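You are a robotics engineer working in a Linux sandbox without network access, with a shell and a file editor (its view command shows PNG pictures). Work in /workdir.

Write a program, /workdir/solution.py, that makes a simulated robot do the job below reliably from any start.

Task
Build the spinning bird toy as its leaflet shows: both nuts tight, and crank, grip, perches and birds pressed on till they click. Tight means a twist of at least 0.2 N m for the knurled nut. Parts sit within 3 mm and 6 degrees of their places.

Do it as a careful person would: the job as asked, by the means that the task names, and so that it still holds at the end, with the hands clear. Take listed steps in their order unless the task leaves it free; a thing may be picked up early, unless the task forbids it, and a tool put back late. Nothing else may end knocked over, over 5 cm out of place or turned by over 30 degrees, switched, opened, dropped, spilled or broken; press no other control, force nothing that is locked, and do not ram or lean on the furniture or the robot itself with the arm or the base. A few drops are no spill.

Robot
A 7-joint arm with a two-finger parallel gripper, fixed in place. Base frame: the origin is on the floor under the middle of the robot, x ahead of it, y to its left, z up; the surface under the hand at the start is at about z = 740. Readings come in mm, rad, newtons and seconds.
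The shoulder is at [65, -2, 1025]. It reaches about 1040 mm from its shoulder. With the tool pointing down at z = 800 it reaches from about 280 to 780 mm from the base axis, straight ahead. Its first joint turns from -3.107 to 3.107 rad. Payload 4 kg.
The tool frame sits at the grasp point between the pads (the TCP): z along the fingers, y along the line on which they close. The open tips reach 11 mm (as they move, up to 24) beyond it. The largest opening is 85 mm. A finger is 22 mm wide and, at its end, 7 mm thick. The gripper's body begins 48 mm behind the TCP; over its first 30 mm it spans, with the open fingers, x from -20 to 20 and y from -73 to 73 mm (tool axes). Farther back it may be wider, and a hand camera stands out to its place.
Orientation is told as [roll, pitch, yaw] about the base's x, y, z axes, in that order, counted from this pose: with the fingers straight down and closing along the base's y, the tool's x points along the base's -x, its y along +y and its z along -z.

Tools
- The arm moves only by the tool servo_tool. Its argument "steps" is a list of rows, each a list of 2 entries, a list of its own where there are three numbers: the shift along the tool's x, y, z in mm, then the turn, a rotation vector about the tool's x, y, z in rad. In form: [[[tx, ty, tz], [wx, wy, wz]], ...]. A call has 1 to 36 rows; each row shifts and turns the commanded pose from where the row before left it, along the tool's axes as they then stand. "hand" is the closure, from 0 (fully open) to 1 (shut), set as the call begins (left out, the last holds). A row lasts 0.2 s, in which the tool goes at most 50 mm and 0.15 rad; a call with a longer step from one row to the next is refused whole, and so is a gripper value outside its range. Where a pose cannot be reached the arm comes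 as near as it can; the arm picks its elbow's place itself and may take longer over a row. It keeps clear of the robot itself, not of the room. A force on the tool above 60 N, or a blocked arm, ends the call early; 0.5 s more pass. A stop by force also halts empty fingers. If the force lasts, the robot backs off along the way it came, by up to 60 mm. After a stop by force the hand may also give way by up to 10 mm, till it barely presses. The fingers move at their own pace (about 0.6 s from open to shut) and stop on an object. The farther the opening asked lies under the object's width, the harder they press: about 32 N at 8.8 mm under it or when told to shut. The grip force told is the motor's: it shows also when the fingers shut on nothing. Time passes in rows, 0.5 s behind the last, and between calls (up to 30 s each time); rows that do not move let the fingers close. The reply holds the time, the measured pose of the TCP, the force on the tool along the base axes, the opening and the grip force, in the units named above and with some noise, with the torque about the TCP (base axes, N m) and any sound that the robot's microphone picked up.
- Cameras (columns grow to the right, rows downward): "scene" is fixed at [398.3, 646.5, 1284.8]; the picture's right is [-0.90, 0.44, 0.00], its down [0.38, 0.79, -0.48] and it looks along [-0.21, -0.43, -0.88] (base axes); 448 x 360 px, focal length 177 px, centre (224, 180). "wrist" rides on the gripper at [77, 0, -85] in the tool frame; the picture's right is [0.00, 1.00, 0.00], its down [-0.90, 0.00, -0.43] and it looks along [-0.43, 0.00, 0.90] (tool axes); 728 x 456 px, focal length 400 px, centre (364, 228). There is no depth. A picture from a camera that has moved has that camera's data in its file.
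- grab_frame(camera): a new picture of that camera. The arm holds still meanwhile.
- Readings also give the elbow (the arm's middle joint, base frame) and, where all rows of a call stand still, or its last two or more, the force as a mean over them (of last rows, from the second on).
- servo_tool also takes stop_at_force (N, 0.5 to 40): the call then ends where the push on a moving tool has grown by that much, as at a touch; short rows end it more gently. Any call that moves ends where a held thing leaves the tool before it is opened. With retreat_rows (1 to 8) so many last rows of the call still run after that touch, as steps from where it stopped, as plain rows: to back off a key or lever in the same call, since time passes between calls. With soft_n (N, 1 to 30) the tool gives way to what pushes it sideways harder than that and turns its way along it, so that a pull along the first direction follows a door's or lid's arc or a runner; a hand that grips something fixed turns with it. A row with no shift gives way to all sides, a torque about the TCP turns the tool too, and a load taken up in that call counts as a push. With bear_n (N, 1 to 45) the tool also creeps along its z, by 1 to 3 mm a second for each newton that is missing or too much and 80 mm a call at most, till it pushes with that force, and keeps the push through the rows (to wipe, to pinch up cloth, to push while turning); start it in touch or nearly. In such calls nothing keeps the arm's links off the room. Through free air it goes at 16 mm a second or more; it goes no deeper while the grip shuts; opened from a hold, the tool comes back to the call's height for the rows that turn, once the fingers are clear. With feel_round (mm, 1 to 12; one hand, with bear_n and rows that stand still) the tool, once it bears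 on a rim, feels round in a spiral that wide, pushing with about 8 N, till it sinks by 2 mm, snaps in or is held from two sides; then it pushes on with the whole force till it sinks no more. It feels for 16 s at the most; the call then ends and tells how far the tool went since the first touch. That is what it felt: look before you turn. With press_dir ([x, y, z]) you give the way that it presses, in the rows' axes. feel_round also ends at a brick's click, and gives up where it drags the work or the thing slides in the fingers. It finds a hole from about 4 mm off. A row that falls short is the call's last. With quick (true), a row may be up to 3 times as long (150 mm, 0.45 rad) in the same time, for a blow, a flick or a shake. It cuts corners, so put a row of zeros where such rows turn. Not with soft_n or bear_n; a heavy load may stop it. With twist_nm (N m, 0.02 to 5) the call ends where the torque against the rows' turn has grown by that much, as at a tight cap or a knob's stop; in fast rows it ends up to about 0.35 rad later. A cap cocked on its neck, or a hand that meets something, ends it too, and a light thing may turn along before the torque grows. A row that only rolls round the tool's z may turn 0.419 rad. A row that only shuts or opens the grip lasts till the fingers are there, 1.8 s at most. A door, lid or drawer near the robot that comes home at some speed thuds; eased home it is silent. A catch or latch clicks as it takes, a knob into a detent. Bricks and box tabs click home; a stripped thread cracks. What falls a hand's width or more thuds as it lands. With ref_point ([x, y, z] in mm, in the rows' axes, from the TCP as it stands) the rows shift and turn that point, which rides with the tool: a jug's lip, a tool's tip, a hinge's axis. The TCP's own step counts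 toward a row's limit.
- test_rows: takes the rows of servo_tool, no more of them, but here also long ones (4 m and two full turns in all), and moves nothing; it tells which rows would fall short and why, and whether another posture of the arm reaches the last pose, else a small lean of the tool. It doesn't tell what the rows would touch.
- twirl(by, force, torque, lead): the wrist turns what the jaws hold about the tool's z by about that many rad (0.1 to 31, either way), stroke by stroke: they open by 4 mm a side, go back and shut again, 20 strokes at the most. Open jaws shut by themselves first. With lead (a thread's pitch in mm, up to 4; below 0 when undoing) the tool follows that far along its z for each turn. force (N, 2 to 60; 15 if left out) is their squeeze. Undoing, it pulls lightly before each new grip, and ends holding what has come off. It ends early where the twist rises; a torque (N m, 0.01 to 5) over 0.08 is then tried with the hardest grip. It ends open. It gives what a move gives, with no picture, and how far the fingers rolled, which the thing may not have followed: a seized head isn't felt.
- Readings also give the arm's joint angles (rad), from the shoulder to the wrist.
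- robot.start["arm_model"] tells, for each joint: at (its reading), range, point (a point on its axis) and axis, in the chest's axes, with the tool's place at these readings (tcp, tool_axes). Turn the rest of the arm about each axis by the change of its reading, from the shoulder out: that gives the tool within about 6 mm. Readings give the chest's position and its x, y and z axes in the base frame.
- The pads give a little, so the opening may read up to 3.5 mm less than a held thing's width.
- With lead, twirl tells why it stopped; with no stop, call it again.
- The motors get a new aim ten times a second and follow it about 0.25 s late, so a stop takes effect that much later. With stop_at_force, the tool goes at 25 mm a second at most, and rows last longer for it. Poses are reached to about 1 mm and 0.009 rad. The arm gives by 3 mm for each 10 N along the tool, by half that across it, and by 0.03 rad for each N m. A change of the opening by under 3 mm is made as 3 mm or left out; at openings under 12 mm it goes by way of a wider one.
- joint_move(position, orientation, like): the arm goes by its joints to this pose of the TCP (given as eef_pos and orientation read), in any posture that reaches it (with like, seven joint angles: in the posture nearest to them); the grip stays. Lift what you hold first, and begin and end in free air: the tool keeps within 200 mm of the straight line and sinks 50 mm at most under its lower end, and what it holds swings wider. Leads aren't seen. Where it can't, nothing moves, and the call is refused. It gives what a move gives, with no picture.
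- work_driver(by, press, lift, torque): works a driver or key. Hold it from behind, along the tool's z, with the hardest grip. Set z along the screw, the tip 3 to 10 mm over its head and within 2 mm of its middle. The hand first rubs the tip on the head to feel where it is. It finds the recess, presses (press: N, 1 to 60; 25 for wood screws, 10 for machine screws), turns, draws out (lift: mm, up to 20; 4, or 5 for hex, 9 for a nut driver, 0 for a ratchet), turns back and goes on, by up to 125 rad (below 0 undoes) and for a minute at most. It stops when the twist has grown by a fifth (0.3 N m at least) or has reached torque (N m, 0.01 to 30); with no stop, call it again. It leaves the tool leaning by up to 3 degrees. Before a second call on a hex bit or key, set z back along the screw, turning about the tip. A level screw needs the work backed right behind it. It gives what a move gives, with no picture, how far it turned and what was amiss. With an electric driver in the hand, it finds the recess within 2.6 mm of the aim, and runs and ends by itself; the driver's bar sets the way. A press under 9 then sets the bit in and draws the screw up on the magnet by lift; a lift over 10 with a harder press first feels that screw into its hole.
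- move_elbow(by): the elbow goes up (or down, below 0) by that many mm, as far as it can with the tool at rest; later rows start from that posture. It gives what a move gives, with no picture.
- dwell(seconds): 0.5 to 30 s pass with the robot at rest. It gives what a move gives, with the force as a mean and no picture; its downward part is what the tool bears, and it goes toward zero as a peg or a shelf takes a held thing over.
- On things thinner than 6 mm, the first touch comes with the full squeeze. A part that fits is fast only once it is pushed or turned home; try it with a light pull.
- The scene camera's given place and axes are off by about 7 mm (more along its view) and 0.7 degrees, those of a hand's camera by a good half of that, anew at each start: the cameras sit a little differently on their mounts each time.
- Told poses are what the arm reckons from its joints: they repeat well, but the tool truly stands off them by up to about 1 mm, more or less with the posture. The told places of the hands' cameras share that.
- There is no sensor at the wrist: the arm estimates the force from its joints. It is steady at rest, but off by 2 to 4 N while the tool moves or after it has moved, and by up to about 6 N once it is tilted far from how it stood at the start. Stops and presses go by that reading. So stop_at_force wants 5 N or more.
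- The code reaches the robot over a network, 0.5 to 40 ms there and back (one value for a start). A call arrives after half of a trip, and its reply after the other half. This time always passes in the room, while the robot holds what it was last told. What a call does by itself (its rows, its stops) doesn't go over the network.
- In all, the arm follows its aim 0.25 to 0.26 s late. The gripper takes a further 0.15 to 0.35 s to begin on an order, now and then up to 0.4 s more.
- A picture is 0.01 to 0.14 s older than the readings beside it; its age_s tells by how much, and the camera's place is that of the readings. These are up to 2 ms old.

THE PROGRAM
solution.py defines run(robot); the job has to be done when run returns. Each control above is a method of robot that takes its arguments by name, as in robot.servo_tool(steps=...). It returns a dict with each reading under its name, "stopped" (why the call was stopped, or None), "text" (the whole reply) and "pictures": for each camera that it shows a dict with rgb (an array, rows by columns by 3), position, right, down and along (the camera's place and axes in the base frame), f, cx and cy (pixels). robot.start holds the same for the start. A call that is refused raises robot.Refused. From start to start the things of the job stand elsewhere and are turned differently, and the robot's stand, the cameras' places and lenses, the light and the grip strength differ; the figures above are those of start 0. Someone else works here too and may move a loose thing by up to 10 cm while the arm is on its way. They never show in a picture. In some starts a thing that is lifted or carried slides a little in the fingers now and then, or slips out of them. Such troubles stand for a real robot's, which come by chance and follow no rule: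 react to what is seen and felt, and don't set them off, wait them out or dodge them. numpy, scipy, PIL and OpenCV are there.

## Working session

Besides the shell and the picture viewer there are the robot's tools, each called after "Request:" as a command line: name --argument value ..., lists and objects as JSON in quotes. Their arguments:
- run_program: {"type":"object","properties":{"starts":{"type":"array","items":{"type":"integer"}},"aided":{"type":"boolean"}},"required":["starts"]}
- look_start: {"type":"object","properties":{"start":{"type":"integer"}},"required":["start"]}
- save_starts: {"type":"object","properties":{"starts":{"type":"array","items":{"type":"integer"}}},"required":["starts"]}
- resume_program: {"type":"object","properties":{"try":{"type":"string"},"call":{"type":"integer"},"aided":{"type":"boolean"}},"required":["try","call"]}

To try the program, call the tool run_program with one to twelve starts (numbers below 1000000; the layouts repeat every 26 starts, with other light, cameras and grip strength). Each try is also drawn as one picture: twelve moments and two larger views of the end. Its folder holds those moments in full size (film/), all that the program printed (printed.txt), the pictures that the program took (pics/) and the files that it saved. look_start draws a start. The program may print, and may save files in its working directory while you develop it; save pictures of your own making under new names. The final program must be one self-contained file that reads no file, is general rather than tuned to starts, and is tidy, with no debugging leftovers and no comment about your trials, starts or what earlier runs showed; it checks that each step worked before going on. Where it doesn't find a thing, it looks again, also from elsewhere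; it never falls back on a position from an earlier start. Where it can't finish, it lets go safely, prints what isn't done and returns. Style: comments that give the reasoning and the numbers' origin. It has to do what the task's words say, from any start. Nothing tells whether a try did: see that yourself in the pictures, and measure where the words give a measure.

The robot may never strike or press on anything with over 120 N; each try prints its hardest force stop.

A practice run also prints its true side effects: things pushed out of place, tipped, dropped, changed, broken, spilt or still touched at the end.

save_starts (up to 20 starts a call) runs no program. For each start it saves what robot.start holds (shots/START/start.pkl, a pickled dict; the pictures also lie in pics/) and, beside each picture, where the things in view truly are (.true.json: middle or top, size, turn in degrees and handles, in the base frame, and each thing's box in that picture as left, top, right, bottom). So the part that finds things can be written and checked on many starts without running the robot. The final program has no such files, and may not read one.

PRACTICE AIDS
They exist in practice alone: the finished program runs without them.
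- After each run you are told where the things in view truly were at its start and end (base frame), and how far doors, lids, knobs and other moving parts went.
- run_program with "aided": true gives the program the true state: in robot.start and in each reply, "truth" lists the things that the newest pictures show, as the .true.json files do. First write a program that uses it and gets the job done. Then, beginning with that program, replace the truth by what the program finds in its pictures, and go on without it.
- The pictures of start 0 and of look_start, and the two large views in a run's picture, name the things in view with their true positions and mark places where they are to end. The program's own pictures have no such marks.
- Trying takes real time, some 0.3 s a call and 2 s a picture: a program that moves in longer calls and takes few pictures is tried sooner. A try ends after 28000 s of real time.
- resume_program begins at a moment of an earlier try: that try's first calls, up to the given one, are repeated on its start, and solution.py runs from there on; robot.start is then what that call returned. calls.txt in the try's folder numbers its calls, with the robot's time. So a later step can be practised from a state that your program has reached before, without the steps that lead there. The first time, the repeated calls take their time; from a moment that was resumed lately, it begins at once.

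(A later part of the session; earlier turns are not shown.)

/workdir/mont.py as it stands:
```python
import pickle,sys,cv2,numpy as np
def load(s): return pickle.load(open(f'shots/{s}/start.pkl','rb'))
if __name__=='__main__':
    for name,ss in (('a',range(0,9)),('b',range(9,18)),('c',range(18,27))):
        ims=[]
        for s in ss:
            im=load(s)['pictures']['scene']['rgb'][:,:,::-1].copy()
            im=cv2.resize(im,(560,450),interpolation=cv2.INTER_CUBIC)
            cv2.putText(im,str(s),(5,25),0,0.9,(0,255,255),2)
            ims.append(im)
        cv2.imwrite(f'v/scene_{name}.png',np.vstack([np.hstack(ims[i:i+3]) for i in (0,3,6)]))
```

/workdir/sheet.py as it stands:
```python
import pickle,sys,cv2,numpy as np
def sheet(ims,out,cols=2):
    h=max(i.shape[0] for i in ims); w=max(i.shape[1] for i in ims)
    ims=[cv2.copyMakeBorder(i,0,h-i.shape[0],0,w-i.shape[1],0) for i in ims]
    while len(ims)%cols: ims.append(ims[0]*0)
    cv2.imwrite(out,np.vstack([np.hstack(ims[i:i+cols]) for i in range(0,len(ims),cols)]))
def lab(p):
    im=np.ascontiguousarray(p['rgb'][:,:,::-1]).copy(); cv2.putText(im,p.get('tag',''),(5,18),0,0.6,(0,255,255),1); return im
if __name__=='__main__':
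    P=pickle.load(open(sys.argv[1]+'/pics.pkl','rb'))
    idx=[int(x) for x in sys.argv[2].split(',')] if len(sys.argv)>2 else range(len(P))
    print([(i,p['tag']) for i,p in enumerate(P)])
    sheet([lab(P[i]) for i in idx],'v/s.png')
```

Request:
run_program --starts '[15]'

```text
start 15: the program ran to its end; ended at 111 s after 97 calls; force stops 0; side effects: none; picture: runs/007_start15/film.png
truly, at the start (base frame, mm): toy base middle [453.0, 294.0, 778.0], turned 127.0 degrees; green gear middle [126.0, 477.0, 768.0], turned 146.0 degrees; red gear middle [199.0, 371.0, 768.0], turned 142.0 degrees; yellow gear middle [427.0, 602.0, 758.0], turned -173.0 degrees; blue gear middle [290.0, 434.0, 768.0], turned 64.0 degrees; gear bridge middle [407.0, 209.0, 761.0], turned -45.0 degrees; knurled nut middle [197.0, 600.0, 757.0], turned 99.0 degrees; knurled nut middle [291.0, 655.0, 757.0], turned 20.0 degrees; green crank middle [640.0, -92.0, 758.0], turned -45.0 degrees; crank grip middle [569.0, -93.0, 748.0], turned -125.0 degrees; red perch middle [694.0, 199.0, 805.0], turned -45.0 degrees; yellow perch middle [641.0, 146.0, 787.0], turned -45.0 degrees; yellow bird middle [526.0, 79.0, 759.0], turned 47.0 degrees; blue bird middle [785.0, 189.0, 759.0], turned -136.0 degrees; grey work board middle [467.0, 269.0, 751.0], turned -45.0 degrees; bird toy leaflet middle [728.0, 491.0, 873.0], turned -53.0 degrees
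truly, at the end (base frame, mm): toy base middle [453.0, 294.0, 778.0], turned 127.0 degrees; green gear middle [126.0, 477.0, 768.0], turned 146.0 degrees; red gear middle [199.0, 371.0, 768.0], turned 142.0 degrees; yellow gear middle [427.0, 602.0, 758.0], turned -173.0 degrees; blue gear middle [290.0, 434.0, 768.0], turned 64.0 degrees; gear bridge middle [407.0, 209.0, 761.0], turned -45.0 degrees; knurled nut middle [197.0, 600.0, 757.0], turned 99.0 degrees; knurled nut middle [291.0, 655.0, 757.0], turned 20.0 degrees; red perch middle [694.0, 199.0, 805.0], turned -45.0 degrees; yellow perch middle [641.0, 146.0, 787.0], turned -45.0 degrees; grey work board middle [467.0, 269.0, 751.0], turned -45.0 degrees; bird toy leaflet middle [728.0, 491.0, 873.0], turned -53.0 degrees
]), array([-1.2,  1.6, -3.2])) 12.5
0.3 (array([ 0.3,  0. , -0.2]), array([-1.2,  1.6, -3.2]))
0.3 (array([ 0.3,  0. , -0.2]), array([-1.2,  1.6, -3.2]))
0.3 (array([ 0.3,  0. , -0.2]), array([-1.2,  1.6, -3.2]))
0.3 (array([1. , 0.8, 0. ]), array([-1.2,  1.6, -3.2]))
0.3 (array([ 1. ,  0.7, -0.1]), array([-1.2,  1.6, -3.2]))
0.3 (array([1. , 0.8, 0. ]), array([-1.2,  1.6, -3.2]))
0.3 (array([1. , 0.8, 0. ]), array([-1.2,  1.6, -3.2]))
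0.3 (array([ 2.1,  1.3, -0.1]), array([-1.2,  1.6, -3.2]))
z10 (array([ 1.4,  0.8, -9.9]), array([-1.2,  1.6, -3.2]))
z10 (array([  2.2,   1.2, -19.8]), array([-1.2,  1.6, -3.2]))
z10 (array([  1.4,   0.7, -30. ]), array([-1.2,  1.6, -3.2]))
z10 (array([  1.9,   1. , -40.1]), array([-1.2,  1.6, -3.2]))
z10 (array([  1.7,   1.7, -49.4]), array([-1.2,  1.6, -3.2]))
0.1 77.2 0.0 22.8 0.793677806854248
0.2 68.1 0.2 23.7 0.6691591739654541
0.3 60.1 0.0 24.8 0.8017950057983398
snap 0.5292024612426758
0.4 51.2 0.0 25.9 0.8215904235839844
0.5 42.1 0.0 27.1 0.8046009540557861
0.6 34.1 0.1 27.9 0.6757190227508545
snap 0.412503719329834
0.7 25.2 0.0 29.1 0.8073840141296387
0.8 17.2 0.1 30.2 0.7906625270843506
snap 0.4739651679992676
0.9 8.3 0.0 31.1 0.7026717662811279
1.0 0.0 27.6 32.2 0.9424269199371338
snap 0.4201357364654541
0.8 16.9 0.0 33.1 0.7798013687133789
snap 0.4052257537841797
0.6 34.1 0.1 34.4 0.9884934425354004
snap 0.4195060729980469
0.0 85.3 0.0 35.9 1.092728853225708
{'stopped': None, 'text': 'every row is in reach', 'every row is in reach': '', 'pictures': {}}
{'stopped': None, 'text': 'would fall short: row 1, 2 (row 1: joint 4 at its end (1 is at the shoulder); short by 260.0 mm and 0.0 rad; no clear posture reaches the last pose from here)', 'would fall short': 'row 1, 2 (row 1: joint 4 at its end (1 is at the shoulder); short by 260.0 mm and 0.0 rad; no clear posture reaches the last pose from here)', 'pictures': {}}
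jm 40.0 [0.14, 0.309, -0.614, 2.096, 0.546, 0.387, -0.513] [-0.4 -0.6  0.3]
jm 52.1 [0.623, 0.529, 0.023, 1.532, -0.007, 1.079, -1.524] [-0.6  0.   0.3]
jm 56.9 [1.082, 0.623, 0.194, 1.477, 0.339, 1.196, -1.991] [-0.   0.2  0.4]
jm 61.6 [0.644, 0.504, 0.031, 1.576, -0.009, 1.066, -2.534] [-0.1 -0.8  0.3]
jm 77.7 [0.62, 0.534, -0.072, 1.527, 0.026, 1.079, 1.525] [0.1 0.3 0.2]
jm 87.2 [0.637, 0.522, -0.019, 1.546, 0.009, 1.08, 2.484] [-0.2 -0.5  0.2]
jm 101.1 [0.613, 0.579, 0.024, 1.445, -0.005, 1.115, -0.763] [-0.4  0.1 -0.1]
jm 109.2 [0.251, 0.422, -0.293, 1.787, -0.133, 0.778, 0.974] [-0.   0.2  0.3]
```

```bash
cd /workdir; cut -c1-700 runs/007_start15/printed.txt | head -50
```

```text
jm 7.6 [0.679, 0.674, 0.047, 1.37, -0.033, 1.1, 0.023] [-0.1  0.2  0. ]
t jm 5.542400121688843
corr (array([-0.1,  0.2,  0.1]), array([-1.2,  1.6, -3.2])) 8.3 0.7020947933197021
corr (array([ 0.4, -0.3,  0. ]), array([ 4.2, -5.6, -5.2])) 9.0 0.5904061794281006
corr (array([ 0.3,  0. , -0.2]), array([-1.2,  1.6,  5.8])) 9.7 0.5793113708496094
corr (array([ 0.3,  0. , -0.2]), array([-1.2,  1.6, -3.2])) 10.4 0.5727524757385254
zero (array([ 0.3,  0. , -0.2]), array([-1.2,  1.6, -3.2])) 11.1
zero (array([ 0.3,  0. , -0.2]), array([-1.2,  1.6, -3.2])) 11.8
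zero (array([ 0.3,  0. , -0.2]), array([-1.2,  1.6, -3.2])) 12.5
0.3 (array([ 0.3,  0. , -0.2]), array([-1.2,  1.6, -3.2]))
0.3 (array([ 0.3,  0. , -0.2]), array([-1.2,  1.6, -3.2]))
0.3 (array([ 0.3,  0. , -0.2]), array([-1.2,  1.6, -3.2]))
0.3 (array([1. , 0.8, 0. ]), array([-1.2,  1.6, -3.2]))
0.3 (array([ 1. ,  0.7, -0.1]), array([-1.2,  1.6, -3.2]))
0.3 (array([1. , 0.8, 0. ]), array([-1.2,  1.6, -3.2]))
0.3 (array([1. , 0.8, 0. ]), array([-1.2,  1.6, -3.2]))
0.3 (array([ 2.1,  1.3, -0.1]), array([-1.2,  1.6, -3.2]))
z10 (array([ 1.4,  0.8, -9.9]), array([-1.2,  1.6, -3.2]))
z10 (array([  2.2,   1.2, -19.8]), array([-1.2,  1.6, -3.2]))
z10 (array([  1.4,   0.7, -30. ]), array([-1.2,  1.6, -3.2]))
z10 (array([  1.9,   1. , -40.1]), array([-1.2,  1.6, -3.2]))
z10 (array([  1.7,   1.7, -49.4]), array([-1.2,  1.6, -3.2]))
0.1 77.2 0.0 22.8 0.793677806854248
0.2 68.1 0.2 23.7 0.6691591739654541
0.3 60.1 0.0 24.8 0.8017950057983398
snap 0.5292024612426758
0.4 51.2 0.0 25.9 0.8215904235839844
0.5 42.1 0.0 27.1 0.8046009540557861
0.6 34.1 0.1 27.9 0.6757190227508545
snap 0.412503719329834
0.7 25.2 0.0 29.1 0.8073840141296387
0.8 17.2 0.1 30.2 0.7906625270843506
snap 0.4739651679992676
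0.9 8.3 0.0 31.1 0.7026717662811279
1.0 0.0 27.6 32.2 0.9424269199371338
snap 0.4201357364654541
0.8 16.9 0.0 33.1 0.7798013687133789
snap 0.4052257537841797
0.6 34.1 0.1 34.4 0.9884934425354004
snap 0.4195060729980469
0.0 85.3 0.0 35.9 1.092728853225708
{'stopped': None, 'text': 'every row is in reach', 'every row is in reach': '', 'pictures': {}}
{'stopped': None, 'text': 'would fall short: row 1, 2 (row 1: joint 4 at its end (1 is at the shoulder); short by 260.0 mm and 0.0 rad; no clear posture reaches the last pose from here)', 'would fall short': 'row 1, 2 (row 1: joint 4 at its end (1 is at the shoulder); short by 260.0 mm and 0.0 rad; no clear posture reaches the last pose from here)', 'pictures': {}}
jm 40.0 [0.14, 0.309, -0.614, 2.096, 0.546, 0.387, -0.513] [-0.4 -0.6  0.3]
jm 52.1 [0.623, 0.529, 0.023, 1.532, -0.007, 1.079, -1.524] [-0.6  0.   0.3]
jm 56.9 [1.082, 0.623, 0.194, 1.477, 0.339, 1.196, -1.991] [-0.   0.2  0.4]
jm 61.6 [0.644, 0.504, 0.031, 1.576, -0.009, 1.066, -2.534] [-0.1 -0.8  0.3]
jm 77.7 [0.62, 0.534, -0.072, 1.527, 0.026, 1.079, 1.525] [0.1 0.3 0.2]
jm 87.2 [0.637, 0.522, -0.019, 1.546, 0.009, 1.08, 2.484] [-0.2 -0.5  0.2]
jm 101.1 [0.613, 0.579, 0.024, 1.445, -0.005, 1.115, -0.763] [-0.4  0.1 -0.1]
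```

```bash
cd /workdir
python3 -c "
from sheet import *
P=pickle.load(open('runs/007_start15/pics.pkl','rb'))
print([(i,p['tag']) for i,p in enumerate(P)])
print({k:v for k,v in P[6].items() if k!='rgb'})
sheet([lab(P[i]) for i in (0,2,3,6,8,12,14,16)],'v/s.png')
"
```

```text
[(0, 'hand 0.3'), (1, 'hand 0.6'), (2, 'hand 0.8'), (3, 'hand 1.0'), (4, 'hand 0.8'), (5, 'hand 0.6'), (6, '217 0 200'), (7, '217 25 200'), (8, '217 45 200'), (9, '127 25 220'), (10, '127 0 260'), (11, '70 25 220'), (12, '70 50 200'), (13, '307 25 220'), (14, '307 45 220'), (15, '360 25 200'), (16, '360 55 190'), (17, '170 25 260'), (18, '260 10 160')]
{'position': array([453.2, 295. , 969.2]), 'right': array([ 6.016e-01, -7.988e-01,  7.000e-04]), 'down': array([-0.7988, -0.6016,  0.0012]), 'along': array([-5.0e-04, -1.4e-03, -1.0e+00]), 'f': 399.5, 'cx': 364.0, 'cy': 228.0, 'age_s': 0.033, 'tag': '217 0 200', 'eef': (array([427.2, 275.2, 860.3]), array([[ 0.72095424,  0.60167192,  0.34382536],
       [ 0.54307549, -0.79874332,  0.25899442],
       [ 0.43045788,  0.        , -0.90261067]])), 'truth': None, 'q': [0.473, 0.422, -0.213, 2.197, 0.808, 0.122, -0.787]}
```

View /workdir/v/s.png

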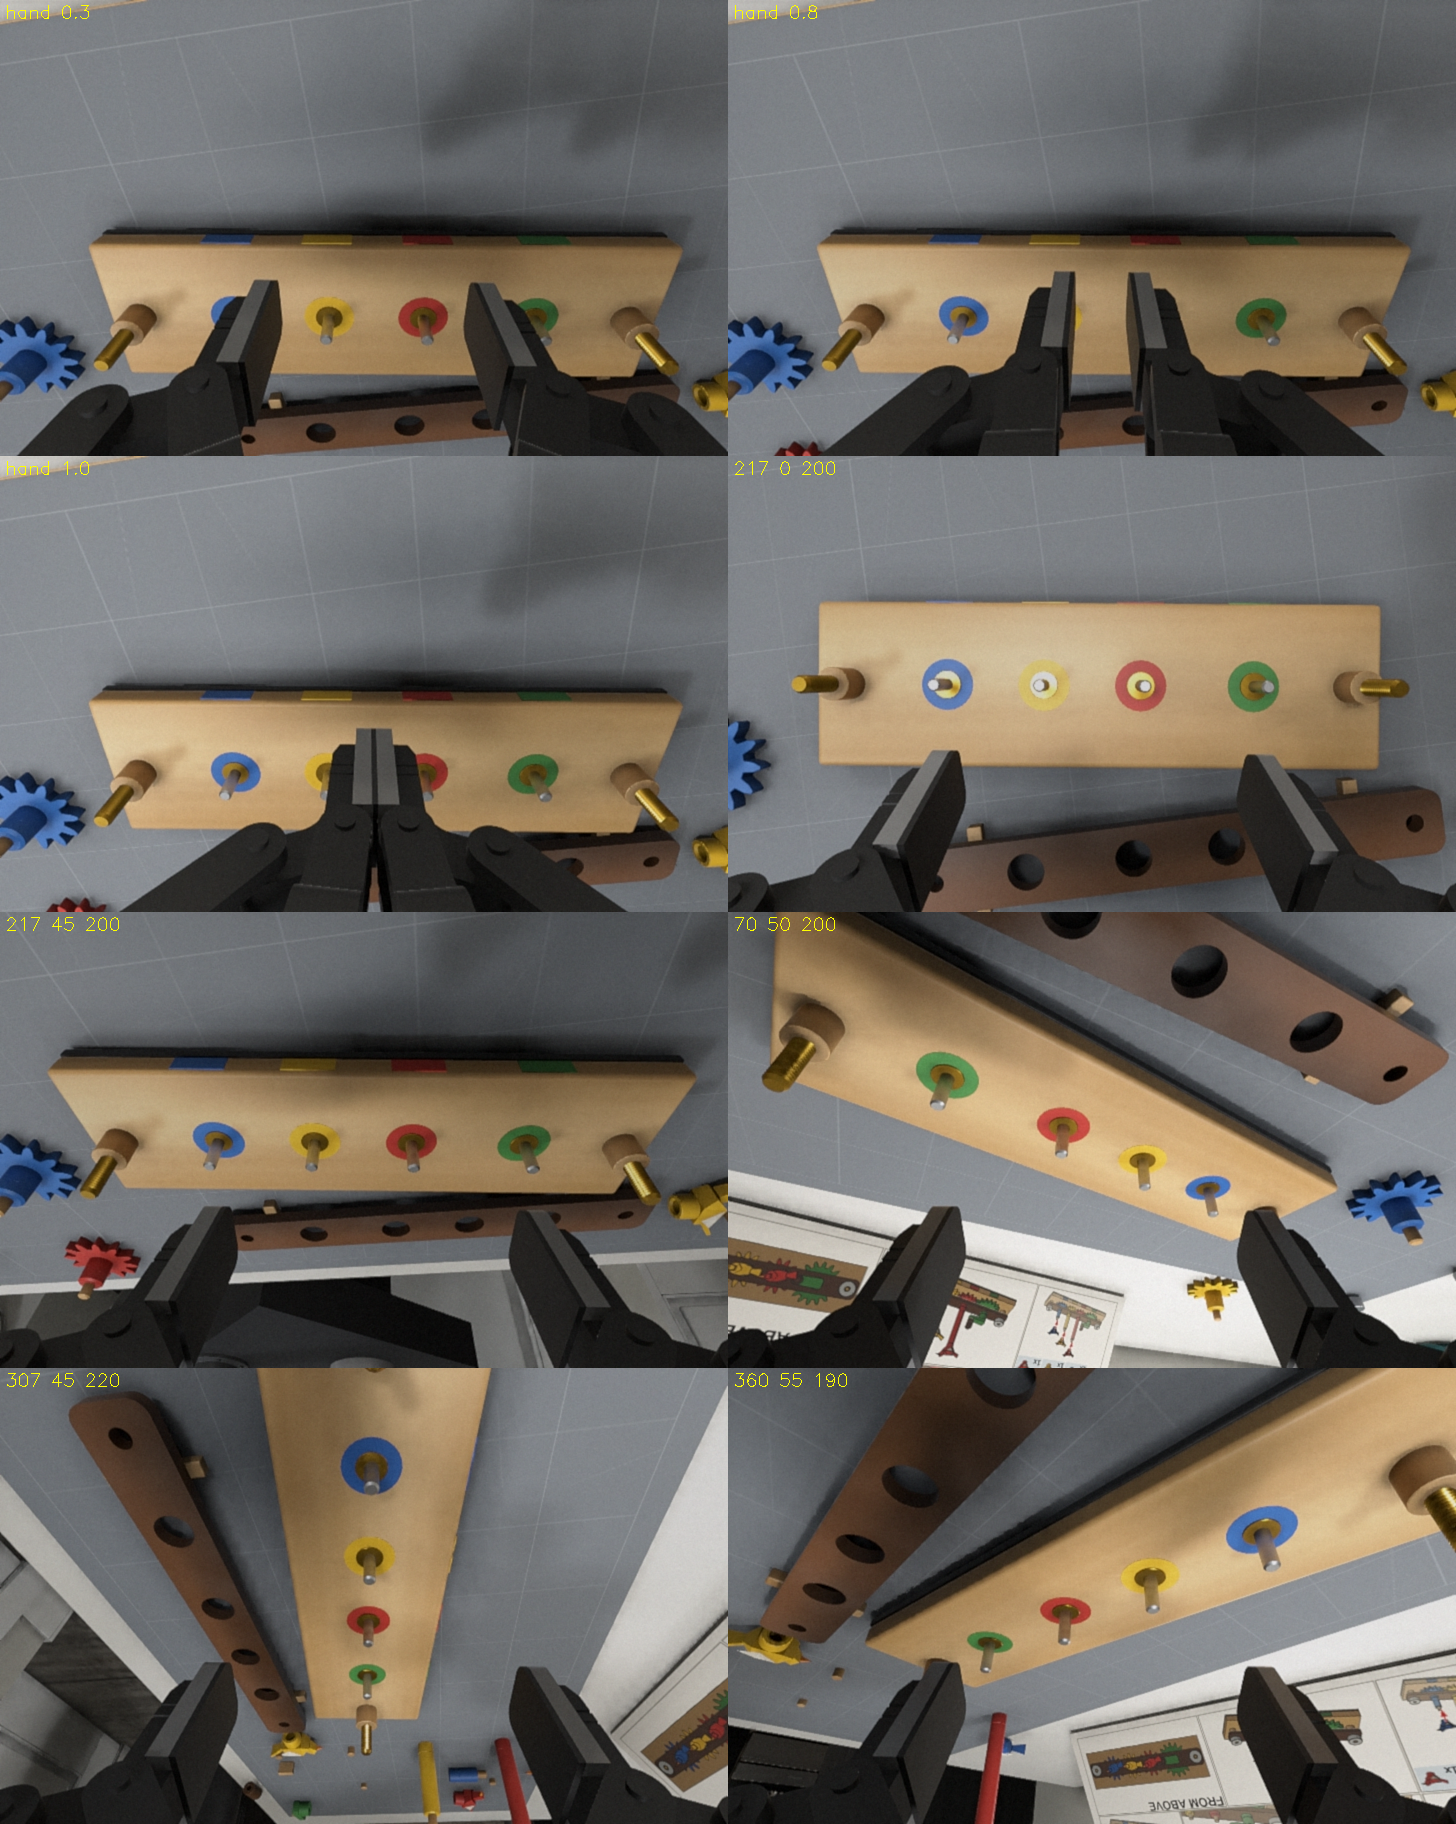

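```bash
cd /workdir; cat > ba.py <<'E'
import pickle,cv2,numpy as np,sys
from scipy.spatial.transform import Rotation as Rot
from scipy.optimize import least_squares
from scipy.ndimage import map_coordinates
np.set_printoptions(precision=3,suppress=True,linewidth=170)
def T(R,p):
    M=np.eye(4); M[:3,:3]=R; M[:3,3]=p; return M
def ex(v): return T(Rot.from_rotvec(v[3:]).as_matrix(),v[:3])
def camT(p):
    R=np.c_[p['right'],p['down'],p['along']]; u,_,vt=np.linalg.svd(R); return T(u@vt,p['position'])
def proj(C,X,f=399.5,k=0,c=(364,228)):
    x=(X-C[:3,3])@C[:3,:3]; u=x[:,:2]/x[:,2:]; u=u*(1+k*(u**2).sum(1,keepdims=True))
    return u*f+np.array(c)-0.5
def samp(img,P):
    return cv2.remap(img,P[...,0].astype(np.float32),P[...,1].astype(np.float32),cv2.INTER_LINEAR,borderMode=cv2.BORDER_REPLICATE)
def circle_pts(p):
    rgb=cv2.GaussianBlur(p['rgb'].astype(np.float32),(0,0),0.6); r,g,b=rgb.transpose(2,0,1); s=r+g+b+20
    return dict(g=(g-np.maximum(r,b))/s,b=(b-np.maximum(r,g))/s,r=(r-2*g+b)/s)
if __name__=='__main__':
    P=pickle.load(open(sys.argv[1]+'/pics.pkl','rb'))[6:]
    for p in P[:3]:
        C=camT(p); E=T(p['eef'][1],p['eef'][0]); M=np.linalg.inv(E)@C; print(M[:3].ravel())
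    B0=T(Rot.from_euler('z',127,degrees=True).as_matrix(),[453,294,768])
    x=np.zeros(6+6+4+3+2); x[12:16]=[-78,-20.5,78,13]
    def un(x): return ex(x[:6]),B0@ex(x[6:12]),x[12:15],x[15],399.5+x[16],x[17],(364+x[19],228+x[20])
    A=np.linspace(0,2*np.pi,48,endpoint=False); U=np.c_[np.cos(A),np.sin(A),0*A]
    for it,w in enumerate((14,10,6,3,3,3)):
        D,B,xs,r,f,k,c=un(x); obs=[]
        for i,p in enumerate(P):
            C=camT(p)@D; ch=circle_pts(p); rgb=p['rgb'].astype(np.float32)
            for j,col in enumerate('grb'):
                X=(U*r+[xs[j],0,0])@B[:3,:3].T+B[:3,3]; q=proj(C,X,f,k,c)
                t=np.roll(q,-1,0)-np.roll(q,1,0); n=np.c_[t[:,1],-t[:,0]]; n/=np.linalg.norm(n,axis=1,keepdims=True)
                n*=np.sign(((q-q.mean(0))*n).sum(1))[:,None]
                s=np.arange(-w,w+.01,.25); G=q[:,None]+n[:,None]*s[None,:,None]
                v=samp(ch[col],G); d=v[:,:-4]-v[:,4:]; m=d.argmax(1); ok=(d.max(1)>0.03)&(m>0)&(m<d.shape[1]-1)
                if it>2:
                    col3=samp(rgb,G); e=col3[:,:4].mean(1)-col3[:,-4:].mean(1); e/=np.linalg.norm(e,axis=1,keepdims=True)+1e-6
                    v=(col3*e[:,None]).sum(2); d=np.maximum(v[:,:-4]-v[:,4:],0)**2; off=(d*s[2:-2]).sum(1)/(d.sum(1)+1e-9)
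                else: off=s[2:-2][m]
                ok&=(q[:,0]>5)&(q[:,0]<722)&(q[:,1]>5)&(q[:,1]<450)
                obs.append((i,j,ok,q+n*off[:,None],n))
        def res(y,free,sep=False):
            z=x.copy(); z[free]=y; D,B,xs,r,f,k,c=un(z); out=[]
            for i,j,ok,q,n in obs:
                X=(U*r+[xs[j],0,0])@B[:3,:3].T+B[:3,3]
                out.append(((proj(camT(P[i])@D,X,f,k,c)-q)*n).sum(1)[ok])
            return out if sep else np.concatenate(out)
        free=[0,1,2,3,4,5,6,7,8,11]+([12,13,14,15] if it>2 else [])
        if it>2: free.remove(6)
        if it>4: free+=[16,17]
        s=least_squares(res,x[free],args=(free,),loss='soft_l1',f_scale=0.4,x_scale='jac'); x[free]=s.x
        print(it,np.median(abs(s.fun)),x)
    print(un(x)[1])
    out=res(x[free],free,True)
    for i,p in enumerate(P):
        l=[]
        for (ii,j,ok,q,n),r in zip(obs,out):
            if ii==i and ok.sum()>20: l.append(np.linalg.lstsq(n[ok],r,rcond=None)[0])
        print(p['tag'],np.array(l).ravel())
E
python3 ba.py runs/007_start15
```

```text
[  0.     -0.902  -0.432  76.375   1.     -0.      0.001  -0.172  -0.001  -0.432   0.902 -84.227]
[  0.001  -0.902  -0.431  76.765   1.      0.001   0.     -0.221   0.     -0.431   0.902 -84.136]
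[ -0.     -0.902  -0.431  76.461   1.     -0.      0.     -0.031  -0.001  -0.431   0.902 -84.114]
0 1.0568402155446819 [ -2.694  -1.236  -6.106  -0.009  -0.005  -0.011  -0.085   0.859   3.075   0.      0.      0.005 -78.    -20.5    78.     13.      0.      0.      0.      0.      0.   ]
1 0.5015880111330445 [ -2.833  -0.974  -5.383  -0.008  -0.004  -0.012  -0.188   0.869   2.912   0.      0.      0.005 -78.    -20.5    78.     13.      0.      0.      0.      0.      0.   ]
2 0.49618021576820215 [ -2.888  -1.004  -5.368  -0.008  -0.004  -0.012  -0.19    0.879   2.906   0.      0.      0.005 -78.    -20.5    78.     13.      0.      0.      0.      0.      0.   ]
3 0.1491360033917784 [ -2.398  -0.718  -2.96   -0.007  -0.006  -0.012  -0.19    0.826   2.828   0.      0.      0.003 -77.136 -20.386  77.14   12.835   0.      0.      0.      0.      0.   ]
4 0.14760254491769162 [ -2.388  -0.715  -2.918  -0.007  -0.006  -0.012  -0.19    0.824   2.825   0.      0.      0.003 -77.121 -20.383  77.125  12.833   0.      0.      0.      0.      0.   ]
5 0.14269429966475625 [ -2.394  -0.662  -3.006  -0.007  -0.006  -0.012  -0.19    0.827   2.855   0.      0.      0.003 -77.37  -20.456  77.357  12.871  -1.274   0.001   0.      0.      0.   ]
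[[ -0.604  -0.797   0.    452.454]
 [  0.797  -0.604   0.    293.351]
 [  0.      0.      1.    770.855]
 [  0.      0.      0.      1.   ]]
217 0 200 [ 0.515 -0.133  0.313 -0.202  0.215 -0.308]
217 25 200 [0.127 0.238 0.163 0.27  0.32  0.1  ]
217 45 200 [-0.282 -0.229 -0.242 -0.248 -0.056 -0.193]
127 25 220 [ 0.245 -0.062  0.208  0.033  0.16  -0.038]
127 0 260 [-0.174  0.094 -0.224  0.088 -0.283  0.075]
70 25 220 [-0.336  0.132 -0.346  0.183 -0.265  0.18 ]
70 50 200 [0.244 0.15  0.29  0.107 0.221 0.03 ]
307 25 220 [-0.062 -0.185 -0.104 -0.068 -0.209 -0.033]
307 45 220 [-0.134 -0.078 -0.123  0.01  -0.313 -0.055]
360 25 200 [ 0.409 -0.058  0.105 -0.015  0.379 -0.069]
360 55 190 [-0.143  0.004 -0.182  0.053 -0.096 -0.072]
170 25 260 [-0.006  0.057 -0.043  0.051 -0.028 -0.034]
260 10 160 [-0.043  0.135 -0.09   0.106 -0.037  0.002]
```

```bash
cd /workdir; mkdir -p src
cat > src/p1_geom.py <<'E'
import cv2
import numpy as np
from scipy.optimize import least_squares
from scipy.spatial import ConvexHull, cKDTree
from scipy.spatial.transform import Rotation

# ----------------------------------------------------------------------------------------------
# Poses: 4 x 4 matrices, mm and rad
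# ----------------------------------------------------------------------------------------------

X, Y, Z = np.eye(3)
TURN = 2 * np.pi
DOWN = np.diag([-1.0, 1.0, -1.0])    # the tool's axes at the told orientation [0, 0, 0]
rad = np.radians


def pose(position=(0, 0, 0), axes=np.eye(3)):
    m = np.eye(4)
    m[:3, :3], m[:3, 3] = axes, position
    return m


def rot(vector):
    return cv2.Rodrigues(np.asarray(vector, float))[0]


def rotvec(axes):
    return Rotation.from_matrix(axes[..., :3, :3]).as_rotvec()


def turned(vector):
    return pose(axes=rot(vector))


def inv(m):
    return pose(-m[:3, :3].T @ m[:3, 3], m[:3, :3].T)


def carry(m, points):
    """The points, given in the frame m, in that frame's parent."""
    return np.asarray(points, float) @ m[:3, :3].T + m[:3, 3]


def moved(m, shift):
    """The pose m, shifted along its parent's axes."""
    return pose(m[:3, 3] + shift, m[:3, :3])


def unit(v):
    v = np.asarray(v, float)
    return v / (np.linalg.norm(v, axis=-1, keepdims=True) + 1e-12)


def length(v):
    return np.linalg.norm(v, axis=-1)


def wrap(angle, period=TURN):
    return (angle + period / 2) % period - period / 2


def heading(v):
    return np.arctan2(v[..., 1], v[..., 0])


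def level(angle):
    """The level unit vector with that heading."""
    return np.array([np.cos(angle), np.sin(angle), 0.0])


def angle_between(a, b):
    return np.arccos(np.clip(np.sum(unit(a) * unit(b), axis=-1), -1, 1))


def swing(a, b):
    """The shortest turn that takes the direction a to b, as a rotation vector."""
    axis = np.cross(a, b)
    if length(axis) < 1e-9:
        axis = np.cross(a, X if abs(unit(a)[0]) < 0.9 else Y)
    return unit(axis) * angle_between(a, b)


def apart(a, b):
    """Distance and angle between two poses."""
    return length(a[:3, 3] - b[:3, 3]), length(rotvec(a[:3, :3].T @ b[:3, :3]))
E
cat > kin_test.py <<'E'
import pickle,sys
exec(open('src/p1_geom.py').read())
np.set_printoptions(precision=2,suppress=True,linewidth=170)
for s,run in ((15,'007_start15'),(21,'006_start21')):
    st=pickle.load(open(f'shots/{s}/start.pkl','rb')); m=st['arm_model']; ch=np.array(st['chest position'])
    def fk(q):
        T=np.eye(4)
        for qi,a,p,ax in zip(q,m['at'],m['point'],m['axis']):
            R=rot(unit(ax)*(qi-a)); T=T@pose(np.array(p)-R@p,R)
        return moved(T@pose(m['tcp'],np.array(m['tool_axes']).T),ch)
    P=pickle.load(open(f'runs/{run}/pics.pkl','rb'))
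    for p in P[4:]:
        F=fk(p['q']); E=pose(p['eef'][0],p['eef'][1]); C=pose(p['position'],np.c_[p['right'],p['down'],p['along']])
        print(F[:3,3]-E[:3,3],rotvec(F[:3,:3]@E[:3,:3].T)*1000,(inv(E)@C)[:3,3],p['q'])
    # zero posture geometry
    T=np.eye(4)
    for a,p,ax in zip(m['at'],m['point'],m['axis']):
        print(carry(T,p),T[:3,:3]@ax)
        R=rot(unit(ax)*(0-a)); T=T@pose(np.array(p)-R@p,R)
    print(fk(np.zeros(7)))
E
python3 kin_test.py
```

```text
[-0.06 -0.11  0.07] [ 0.46  1.25 -1.82] [ 76.35   0.07 -84.25] [0.677, 0.74, 0.044, 1.422, -0.037, 0.983, 0.017]
[-0.06 -0.11  0.07] [ 0.46  1.25 -1.82] [ 76.35   0.07 -84.25] [0.677, 0.74, 0.044, 1.422, -0.037, 0.983, 0.017]
[ 0.35 -0.12 -0.08] [-0.39  0.08 -0.31] [ 76.37  -0.17 -84.23] [0.473, 0.422, -0.213, 2.197, 0.808, 0.122, -0.787]
[0.4  0.13 0.21] [ 0.77 -0.89  0.63] [ 76.77  -0.22 -84.14] [0.337, 0.686, -0.492, 1.588, 0.375, 0.951, -0.307]
[0.12 0.07 0.  ] [ 0.49 -1.36  0.52] [ 76.46  -0.03 -84.11] [0.501, 0.986, -0.347, 0.993, 0.255, 1.541, -0.152]
[-0.41  0.72  0.41] [0.17 0.01 2.06] [ 76.37   0.21 -84.54] [0.632, 0.59, 0.028, 1.593, -0.002, 0.96, -1.529]
[ 0.86 -0.25  0.19] [ 1.76 -0.52 -0.6 ] [ 77.01   0.4  -84.29] [1.082, 0.635, 0.194, 1.492, 0.339, 1.169, -2.002]
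[-0.4  -0.35 -0.33] [-0.75  1.43 -1.08] [ 77.08   0.38 -84.36] [0.642, 0.569, 0.031, 1.637, -0.021, 0.946, -2.524]
[-0.47 -0.01  0.33] [ 0.53  0.14 -0.19] [ 77.07   0.27 -84.6 ] [0.068, 0.506, -0.398, 2.1, -0.419, 0.304, -1.925]
[0.99 0.48 0.3 ] [ 0.97 -1.39 -1.73] [ 77.     0.16 -84.39] [0.648, 0.592, -0.035, 1.593, 0.019, 0.958, 1.522]
[ 0.68 -0.07  0.26] [ 0.9  -1.56 -1.13] [ 77.01  -0.15 -84.31] [1.028, 0.677, 0.127, 1.543, 0.288, 1.037, 1.134]
[0.51 0.37 0.01] [ 1.3  -0.96  0.35] [ 77.01  -0.2  -84.08] [0.621, 0.609, -0.037, 1.63, 0.014, 0.909, 2.48]
[0.01 0.06 0.29] [ 0.28 -0.35  0.86] [ 77.33  -0.13 -84.67] [1.435, 0.572, 0.62, 2.166, 0.475, 0.197, 1.744]
[-0.68 -0.09 -0.35] [-1.54  1.31  2.1 ] [ 76.49  -0.04 -84.15] [0.602, 0.586, 0.019, 1.468, -0.014, 1.079, -0.752]
[ 0.12 -0.11  0.49] [-0.03 -1.11  0.71] [ 76.5   -0.69 -84.41] [0.269, 0.607, -0.283, 1.911, -0.103, 0.475, 0.995]
[  60.     0.  -128.4] [0. 0. 1.]
[59.96 -5.34  0.  ] [0. 1. 0.]
[ 60.01 -11.81 210.37] [-0.  0. -1.]
[ 59.95  -5.36 420.81] [0. 1. 0.]
[ 60.03   1.02 629.26] [-0.  0. -1.]
[ 60.06   1.1  735.2 ] [0. 1. 0.]
[ 60.06   1.32 902.6 ] [-0. -0. -1.]
[[  -1.     -0.      0.     60.15]
 [   0.     -1.      0.      1.34]
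 [   0.      0.      1.   2069.5 ]
 [   0.      0.      0.      1.  ]]
[ 0.3  -0.1   0.07] [-0.85 -1.1  -0.46] [ 77.27  -0.21 -84.41] [0.709, 0.834, 0.131, 1.602, 0.297, 1.1, 0.604]
[-0.18 -0.49 -0.1 ] [ 0.77  1.22 -2.28] [ 77.11  -0.21 -84.68] [1.136, 0.675, 0.564, 2.217, 0.775, 0.204, 1.155]
[ 0.22 -0.44  0.4 ] [-1.07 -0.22  0.56] [ 76.91  -0.44 -84.52] [-0.225, 1.251, -1.499, 2.534, 1.859, 1.447, -2.018]
[-0.11  0.04 -0.17] [ 0.6  -0.42  0.47] [ 76.73  -0.05 -84.31] [-0.421, 0.747, -0.782, 2.351, -0.745, -0.077, -1.312]
[-0.81  0.    0.07] [ 0.45  3.48 -0.81] [ 76.78  -0.24 -84.55] [0.079, 0.768, -0.157, 1.784, -0.361, 0.953, -0.644]
[ 0.34  0.1  -0.13] [ 0.57  0.11 -1.35] [ 77.02  -0.13 -84.47] [0.398, 0.876, -0.089, 1.499, 0.005, 1.278, -0.131]
[-0.07  0.01  0.26] [ 1.44 -0.37 -0.21] [ 76.92  -0.03 -84.32] [0.817, 0.806, 0.126, 1.667, 0.255, 1.093, 0.524]
[ 0.46 -0.77  0.25] [-0.92  0.16 -1.84] [ 76.75   0.27 -84.69] [1.227, 0.644, 0.454, 2.232, 0.829, 0.33, 0.951]
[-0.09 -0.2  -0.04] [ 0.75 -0.98  0.65] [ 76.74  -0.06 -84.27] [0.119, 0.757, -0.176, 1.784, 0.38, 0.176, -0.232]
[  60.     0.  -128.4] [0. 0. 1.]
[60.06 -5.38  0.  ] [-0.  1.  0.]
[ 59.96 -11.75 210.33] [ 0. -0. -1.]
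[ 59.92  -5.43 420.69] [ 0.  1. -0.]
[ 59.88   0.99 629.11] [ 0. -0. -1.]
[ 59.9    1.13 735.09] [ 0.  1. -0.]
[ 59.95   1.31 902.49] [ 0. -0. -1.]
[[  -1.      0.     -0.     59.9 ]
 [  -0.     -1.      0.      1.13]
 [  -0.      0.      1.   2069.29]
 [   0.      0.      0.      1.  ]]
```

```bash
cd /workdir; sed -e "s/^    for p in P\[:3\]:/    for p in P:\n        C=camT(p); p['position']=p['eef'][0]+C[:3,:3]@np.array([0.,-33.0,-109.1])\n    for p in P[:0]:/" ba.py > ba2.py; python3 ba2.py runs/007_start15 | tail -19; python3 - <<'E'
import pickle
exec(open('/workdir/src/p1_geom.py').read())
np.set_printoptions(precision=2,suppress=True,linewidth=170)
for run in ('007_start15','005_start1'):
  P=pickle.load(open(f'/workdir/runs/{run}/pics.pkl','rb'))
  for p in P:
    E=pose(p['eef'][0],p['eef'][1]); C=pose(p['position'],np.c_[p['right'],p['down'],p['along']])
    d=C[:3,:3].T@(E[:3,3]-C[:3,3])
    print(p['tag'],d,C[:3,:3]@(d-[0,33,109.3]),E[:3,3],rotvec((inv(E)@C)[:3,:3]@np.array([[0,1,0],[-.9023,0,-.4311],[-.4311,0,.9023]]))*1000)
E
```

```text
4 0.2048285273692355 [ -3.044  -0.374  -4.046  -0.006  -0.003  -0.014  -0.354   0.494   3.083   0.      0.      0.006 -77.422 -20.442  77.457  12.877   0.      0.      0.      0.      0.   ]
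5 0.1937460711174494 [ -3.045  -0.199  -4.261  -0.005  -0.003  -0.014  -0.354   0.504   3.173   0.      0.      0.006 -78.178 -20.664  78.155  12.992  -3.954   0.005   0.      0.      0.   ]
[[ -0.607  -0.795   0.    452.811]
 [  0.795  -0.607   0.    293.414]
 [  0.      0.      1.    771.173]
 [  0.      0.      0.      1.   ]]
217 0 200 [ 0.316 -0.151  0.38  -0.142  0.451 -0.128]
217 25 200 [-0.029 -0.203  0.117 -0.107  0.271 -0.169]
217 45 200 [-0.115  0.114  0.054  0.062  0.442  0.082]
127 25 220 [0.275 0.423 0.173 0.675 0.067 0.552]
127 0 260 [-0.227 -0.349 -0.236 -0.312 -0.197 -0.154]
70 25 220 [-0.383 -0.191 -0.297 -0.02  -0.336 -0.026]
70 50 200 [ 0.099 -0.099  0.315  0.113  0.05   0.171]
307 25 220 [ 0.23   0.04   0.266  0.113  0.33  -0.082]
307 45 220 [-0.122  0.106 -0.037  0.207  0.005 -0.141]
360 25 200 [ 0.423 -0.083  0.04  -0.058 -0.035 -0.02 ]
360 55 190 [-0.037 -0.11  -0.085 -0.105  0.342 -0.456]
170 25 260 [-0.285 -0.019 -0.332  0.053 -0.295  0.045]
260 10 160 [-0.824  0.263 -0.852  0.436 -0.708  0.526]
hand 0.3 [  0.05  32.54 108.95] [0.49 0.3  0.12] [491.8 331.6 850.5] [ 0.39 -0.31  1.19]
hand 0.6 [  0.05  32.49 109.04] [0.49 0.3  0.02] [491.8 331.6 850.5] [ 0.39 -0.31  1.19]
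hand 0.8 [  0.13  32.59 108.97] [0.49 0.2  0.12] [491.8 331.6 850.5] [ 0.39 -0.31  1.19]
hand 1.0 [  0.05  32.54 108.95] [0.49 0.3  0.12] [491.8 331.6 850.5] [ 0.39 -0.31  1.19]
hand 0.8 [  0.05  32.53 108.95] [0.49 0.3  0.11] [491.8 331.6 850.5] [ 0.39 -0.36  1.19]
hand 0.6 [  0.05  32.54 108.95] [0.49 0.3  0.12] [491.8 331.6 850.5] [ 0.39 -0.31  1.19]
217 0 200 [  0.1   32.55 108.94] [0.42 0.19 0.36] [427.2 275.2 860.3] [-0.72 -0.51 -0.24]
217 25 200 [  0.19  32.96 109.02] [ 0.24 -0.06  0.24] [459.1 298.6 864.8] [ 0.22 -0.33 -0.7 ]
217 45 200 [ -0.    32.74 108.86] [0.4  0.3  0.13] [486.1 318.7 856.9] [-0.57  0.13  0.17]
127 25 220 [ -0.33  32.58 109.17] [ 0.53 -0.15 -0.06] [463.7 279.8 883.7] [-0.8   1.05 -0.78]
127 0 260 [ -0.47  33.14 109.26] [0.29 0.4  0.04] [432.9 320.1 919.6] [-0.48 -0.08 -0.31]
70 25 220 [ -0.35  33.38 109.28] [0.44 0.2  0.17] [447.3 279.2 883.4] [-0.67  1.81  1.15]
70 50 200 [ -0.28  33.24 109.51] [0.38 0.2  0.05] [436.6 248.5 852.9] [-0.02  1.58 -0.17]
307 25 220 [  0.07  33.15 109.33] [ 0.14 -0.08  0.04] [442.2 306.5 883.3] [1.09 0.49 1.7 ]
307 45 220 [  0.22  33.18 109.26] [0.24 0.05 0.15] [420.3 337.9 871. ] [0.68 0.36 0.35]
360 25 200 [  0.17  33.39 109.03] [0.24 0.17 0.41] [444.6 294.7 866. ] [ 0.15  1.33 -0.5 ]
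360 55 190 [  0.08  33.43 109.68] [0.56 0.08 0.14] [406.4 293.9 841.9] [ 0.52  1.47 -1.22]
170 25 260 [ -0.1   32.85 108.86] [0.33 0.04 0.33] [486.7 287.7 920. ] [-1.36  1.07 -0.49]
260 10 160 [  0.77  32.61 109.15] [0.83 0.27 0.08] [449.2 270.1 825. ] [ 0.9  -0.22  0.09]
base top [ -0.34  33.18 108.96] [-0.37  0.11  0.34] [405.8 336.6 960.2] [0.95 0.02 0.35]
base top -100 [  0.05  33.32 109.32] [-0.2  -0.26 -0.02] [336.8 407.8 840.8] [ 1.47  0.23 -1.02]
base top 0 [ -0.15  33.   108.98] [-0.11  0.11  0.32] [406.7 336.3 840.4] [ 0.77  1.33 -0.27]
base top 100 [ -0.26  32.95 109.31] [-0.14  0.22 -0.01] [474.8 264.4 840. ] [ 1.06  0.42 -0.87]
bridge top [ -0.53  32.83 109.26] [-0.25  0.5   0.04] [313.6 247.  854.2] [-0.87  0.92 -0.37]
bridge side [ -0.33  33.3  109.55] [-0.5  -0.02  0.1 ] [376.2 306.6 842.7] [-0.65  0.28 -0.39]
gg top [ -0.27  33.5  108.8 ] [-0.55 -0.16  0.5 ] [141.8 585.6 809.1] [ 0.32 -0.31 -1.35]
rg side [ -0.57  32.95 109.23] [-0.33  0.47 -0.02] [148.1 434.8 806.2] [0.66 0.49 0.12]
nut top [ -0.29  33.01 109.06] [-0.21  0.2   0.24] [224.  451.7 797.6] [ 1.3   1.02 -1.3 ]
```

```bash
cd /workdir; python3 -c "
from sheet import *
from mont import load
import glob
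print(cv2.imread('runs/007_start15/film/04_'+glob.glob('runs/007_start15/film/04_*')[0].split('04_')[-1]).shape)
ims=[]
for s,(x,y) in ((0,(250,70)),(15,(250,55)),(17,(145,55)),(18,(205,85)),(23,(340,110)),(25,(300,70)),(2,(290,45)),(24,(110,110))):
    im=load(s)['pictures']['scene']['rgb'][:,:,::-1]; y0=max(0,y-70)
    im=(255*(im/255.)**0.6).astype(np.uint8)
    ims.append(cv2.resize(im[y0:y0+150,x-60:x+60],None,fx=3,fy=3,interpolation=cv2.INTER_CUBIC))
sheet(ims,'v/s.png',4)
"
```

```text
(400, 640, 3)
```

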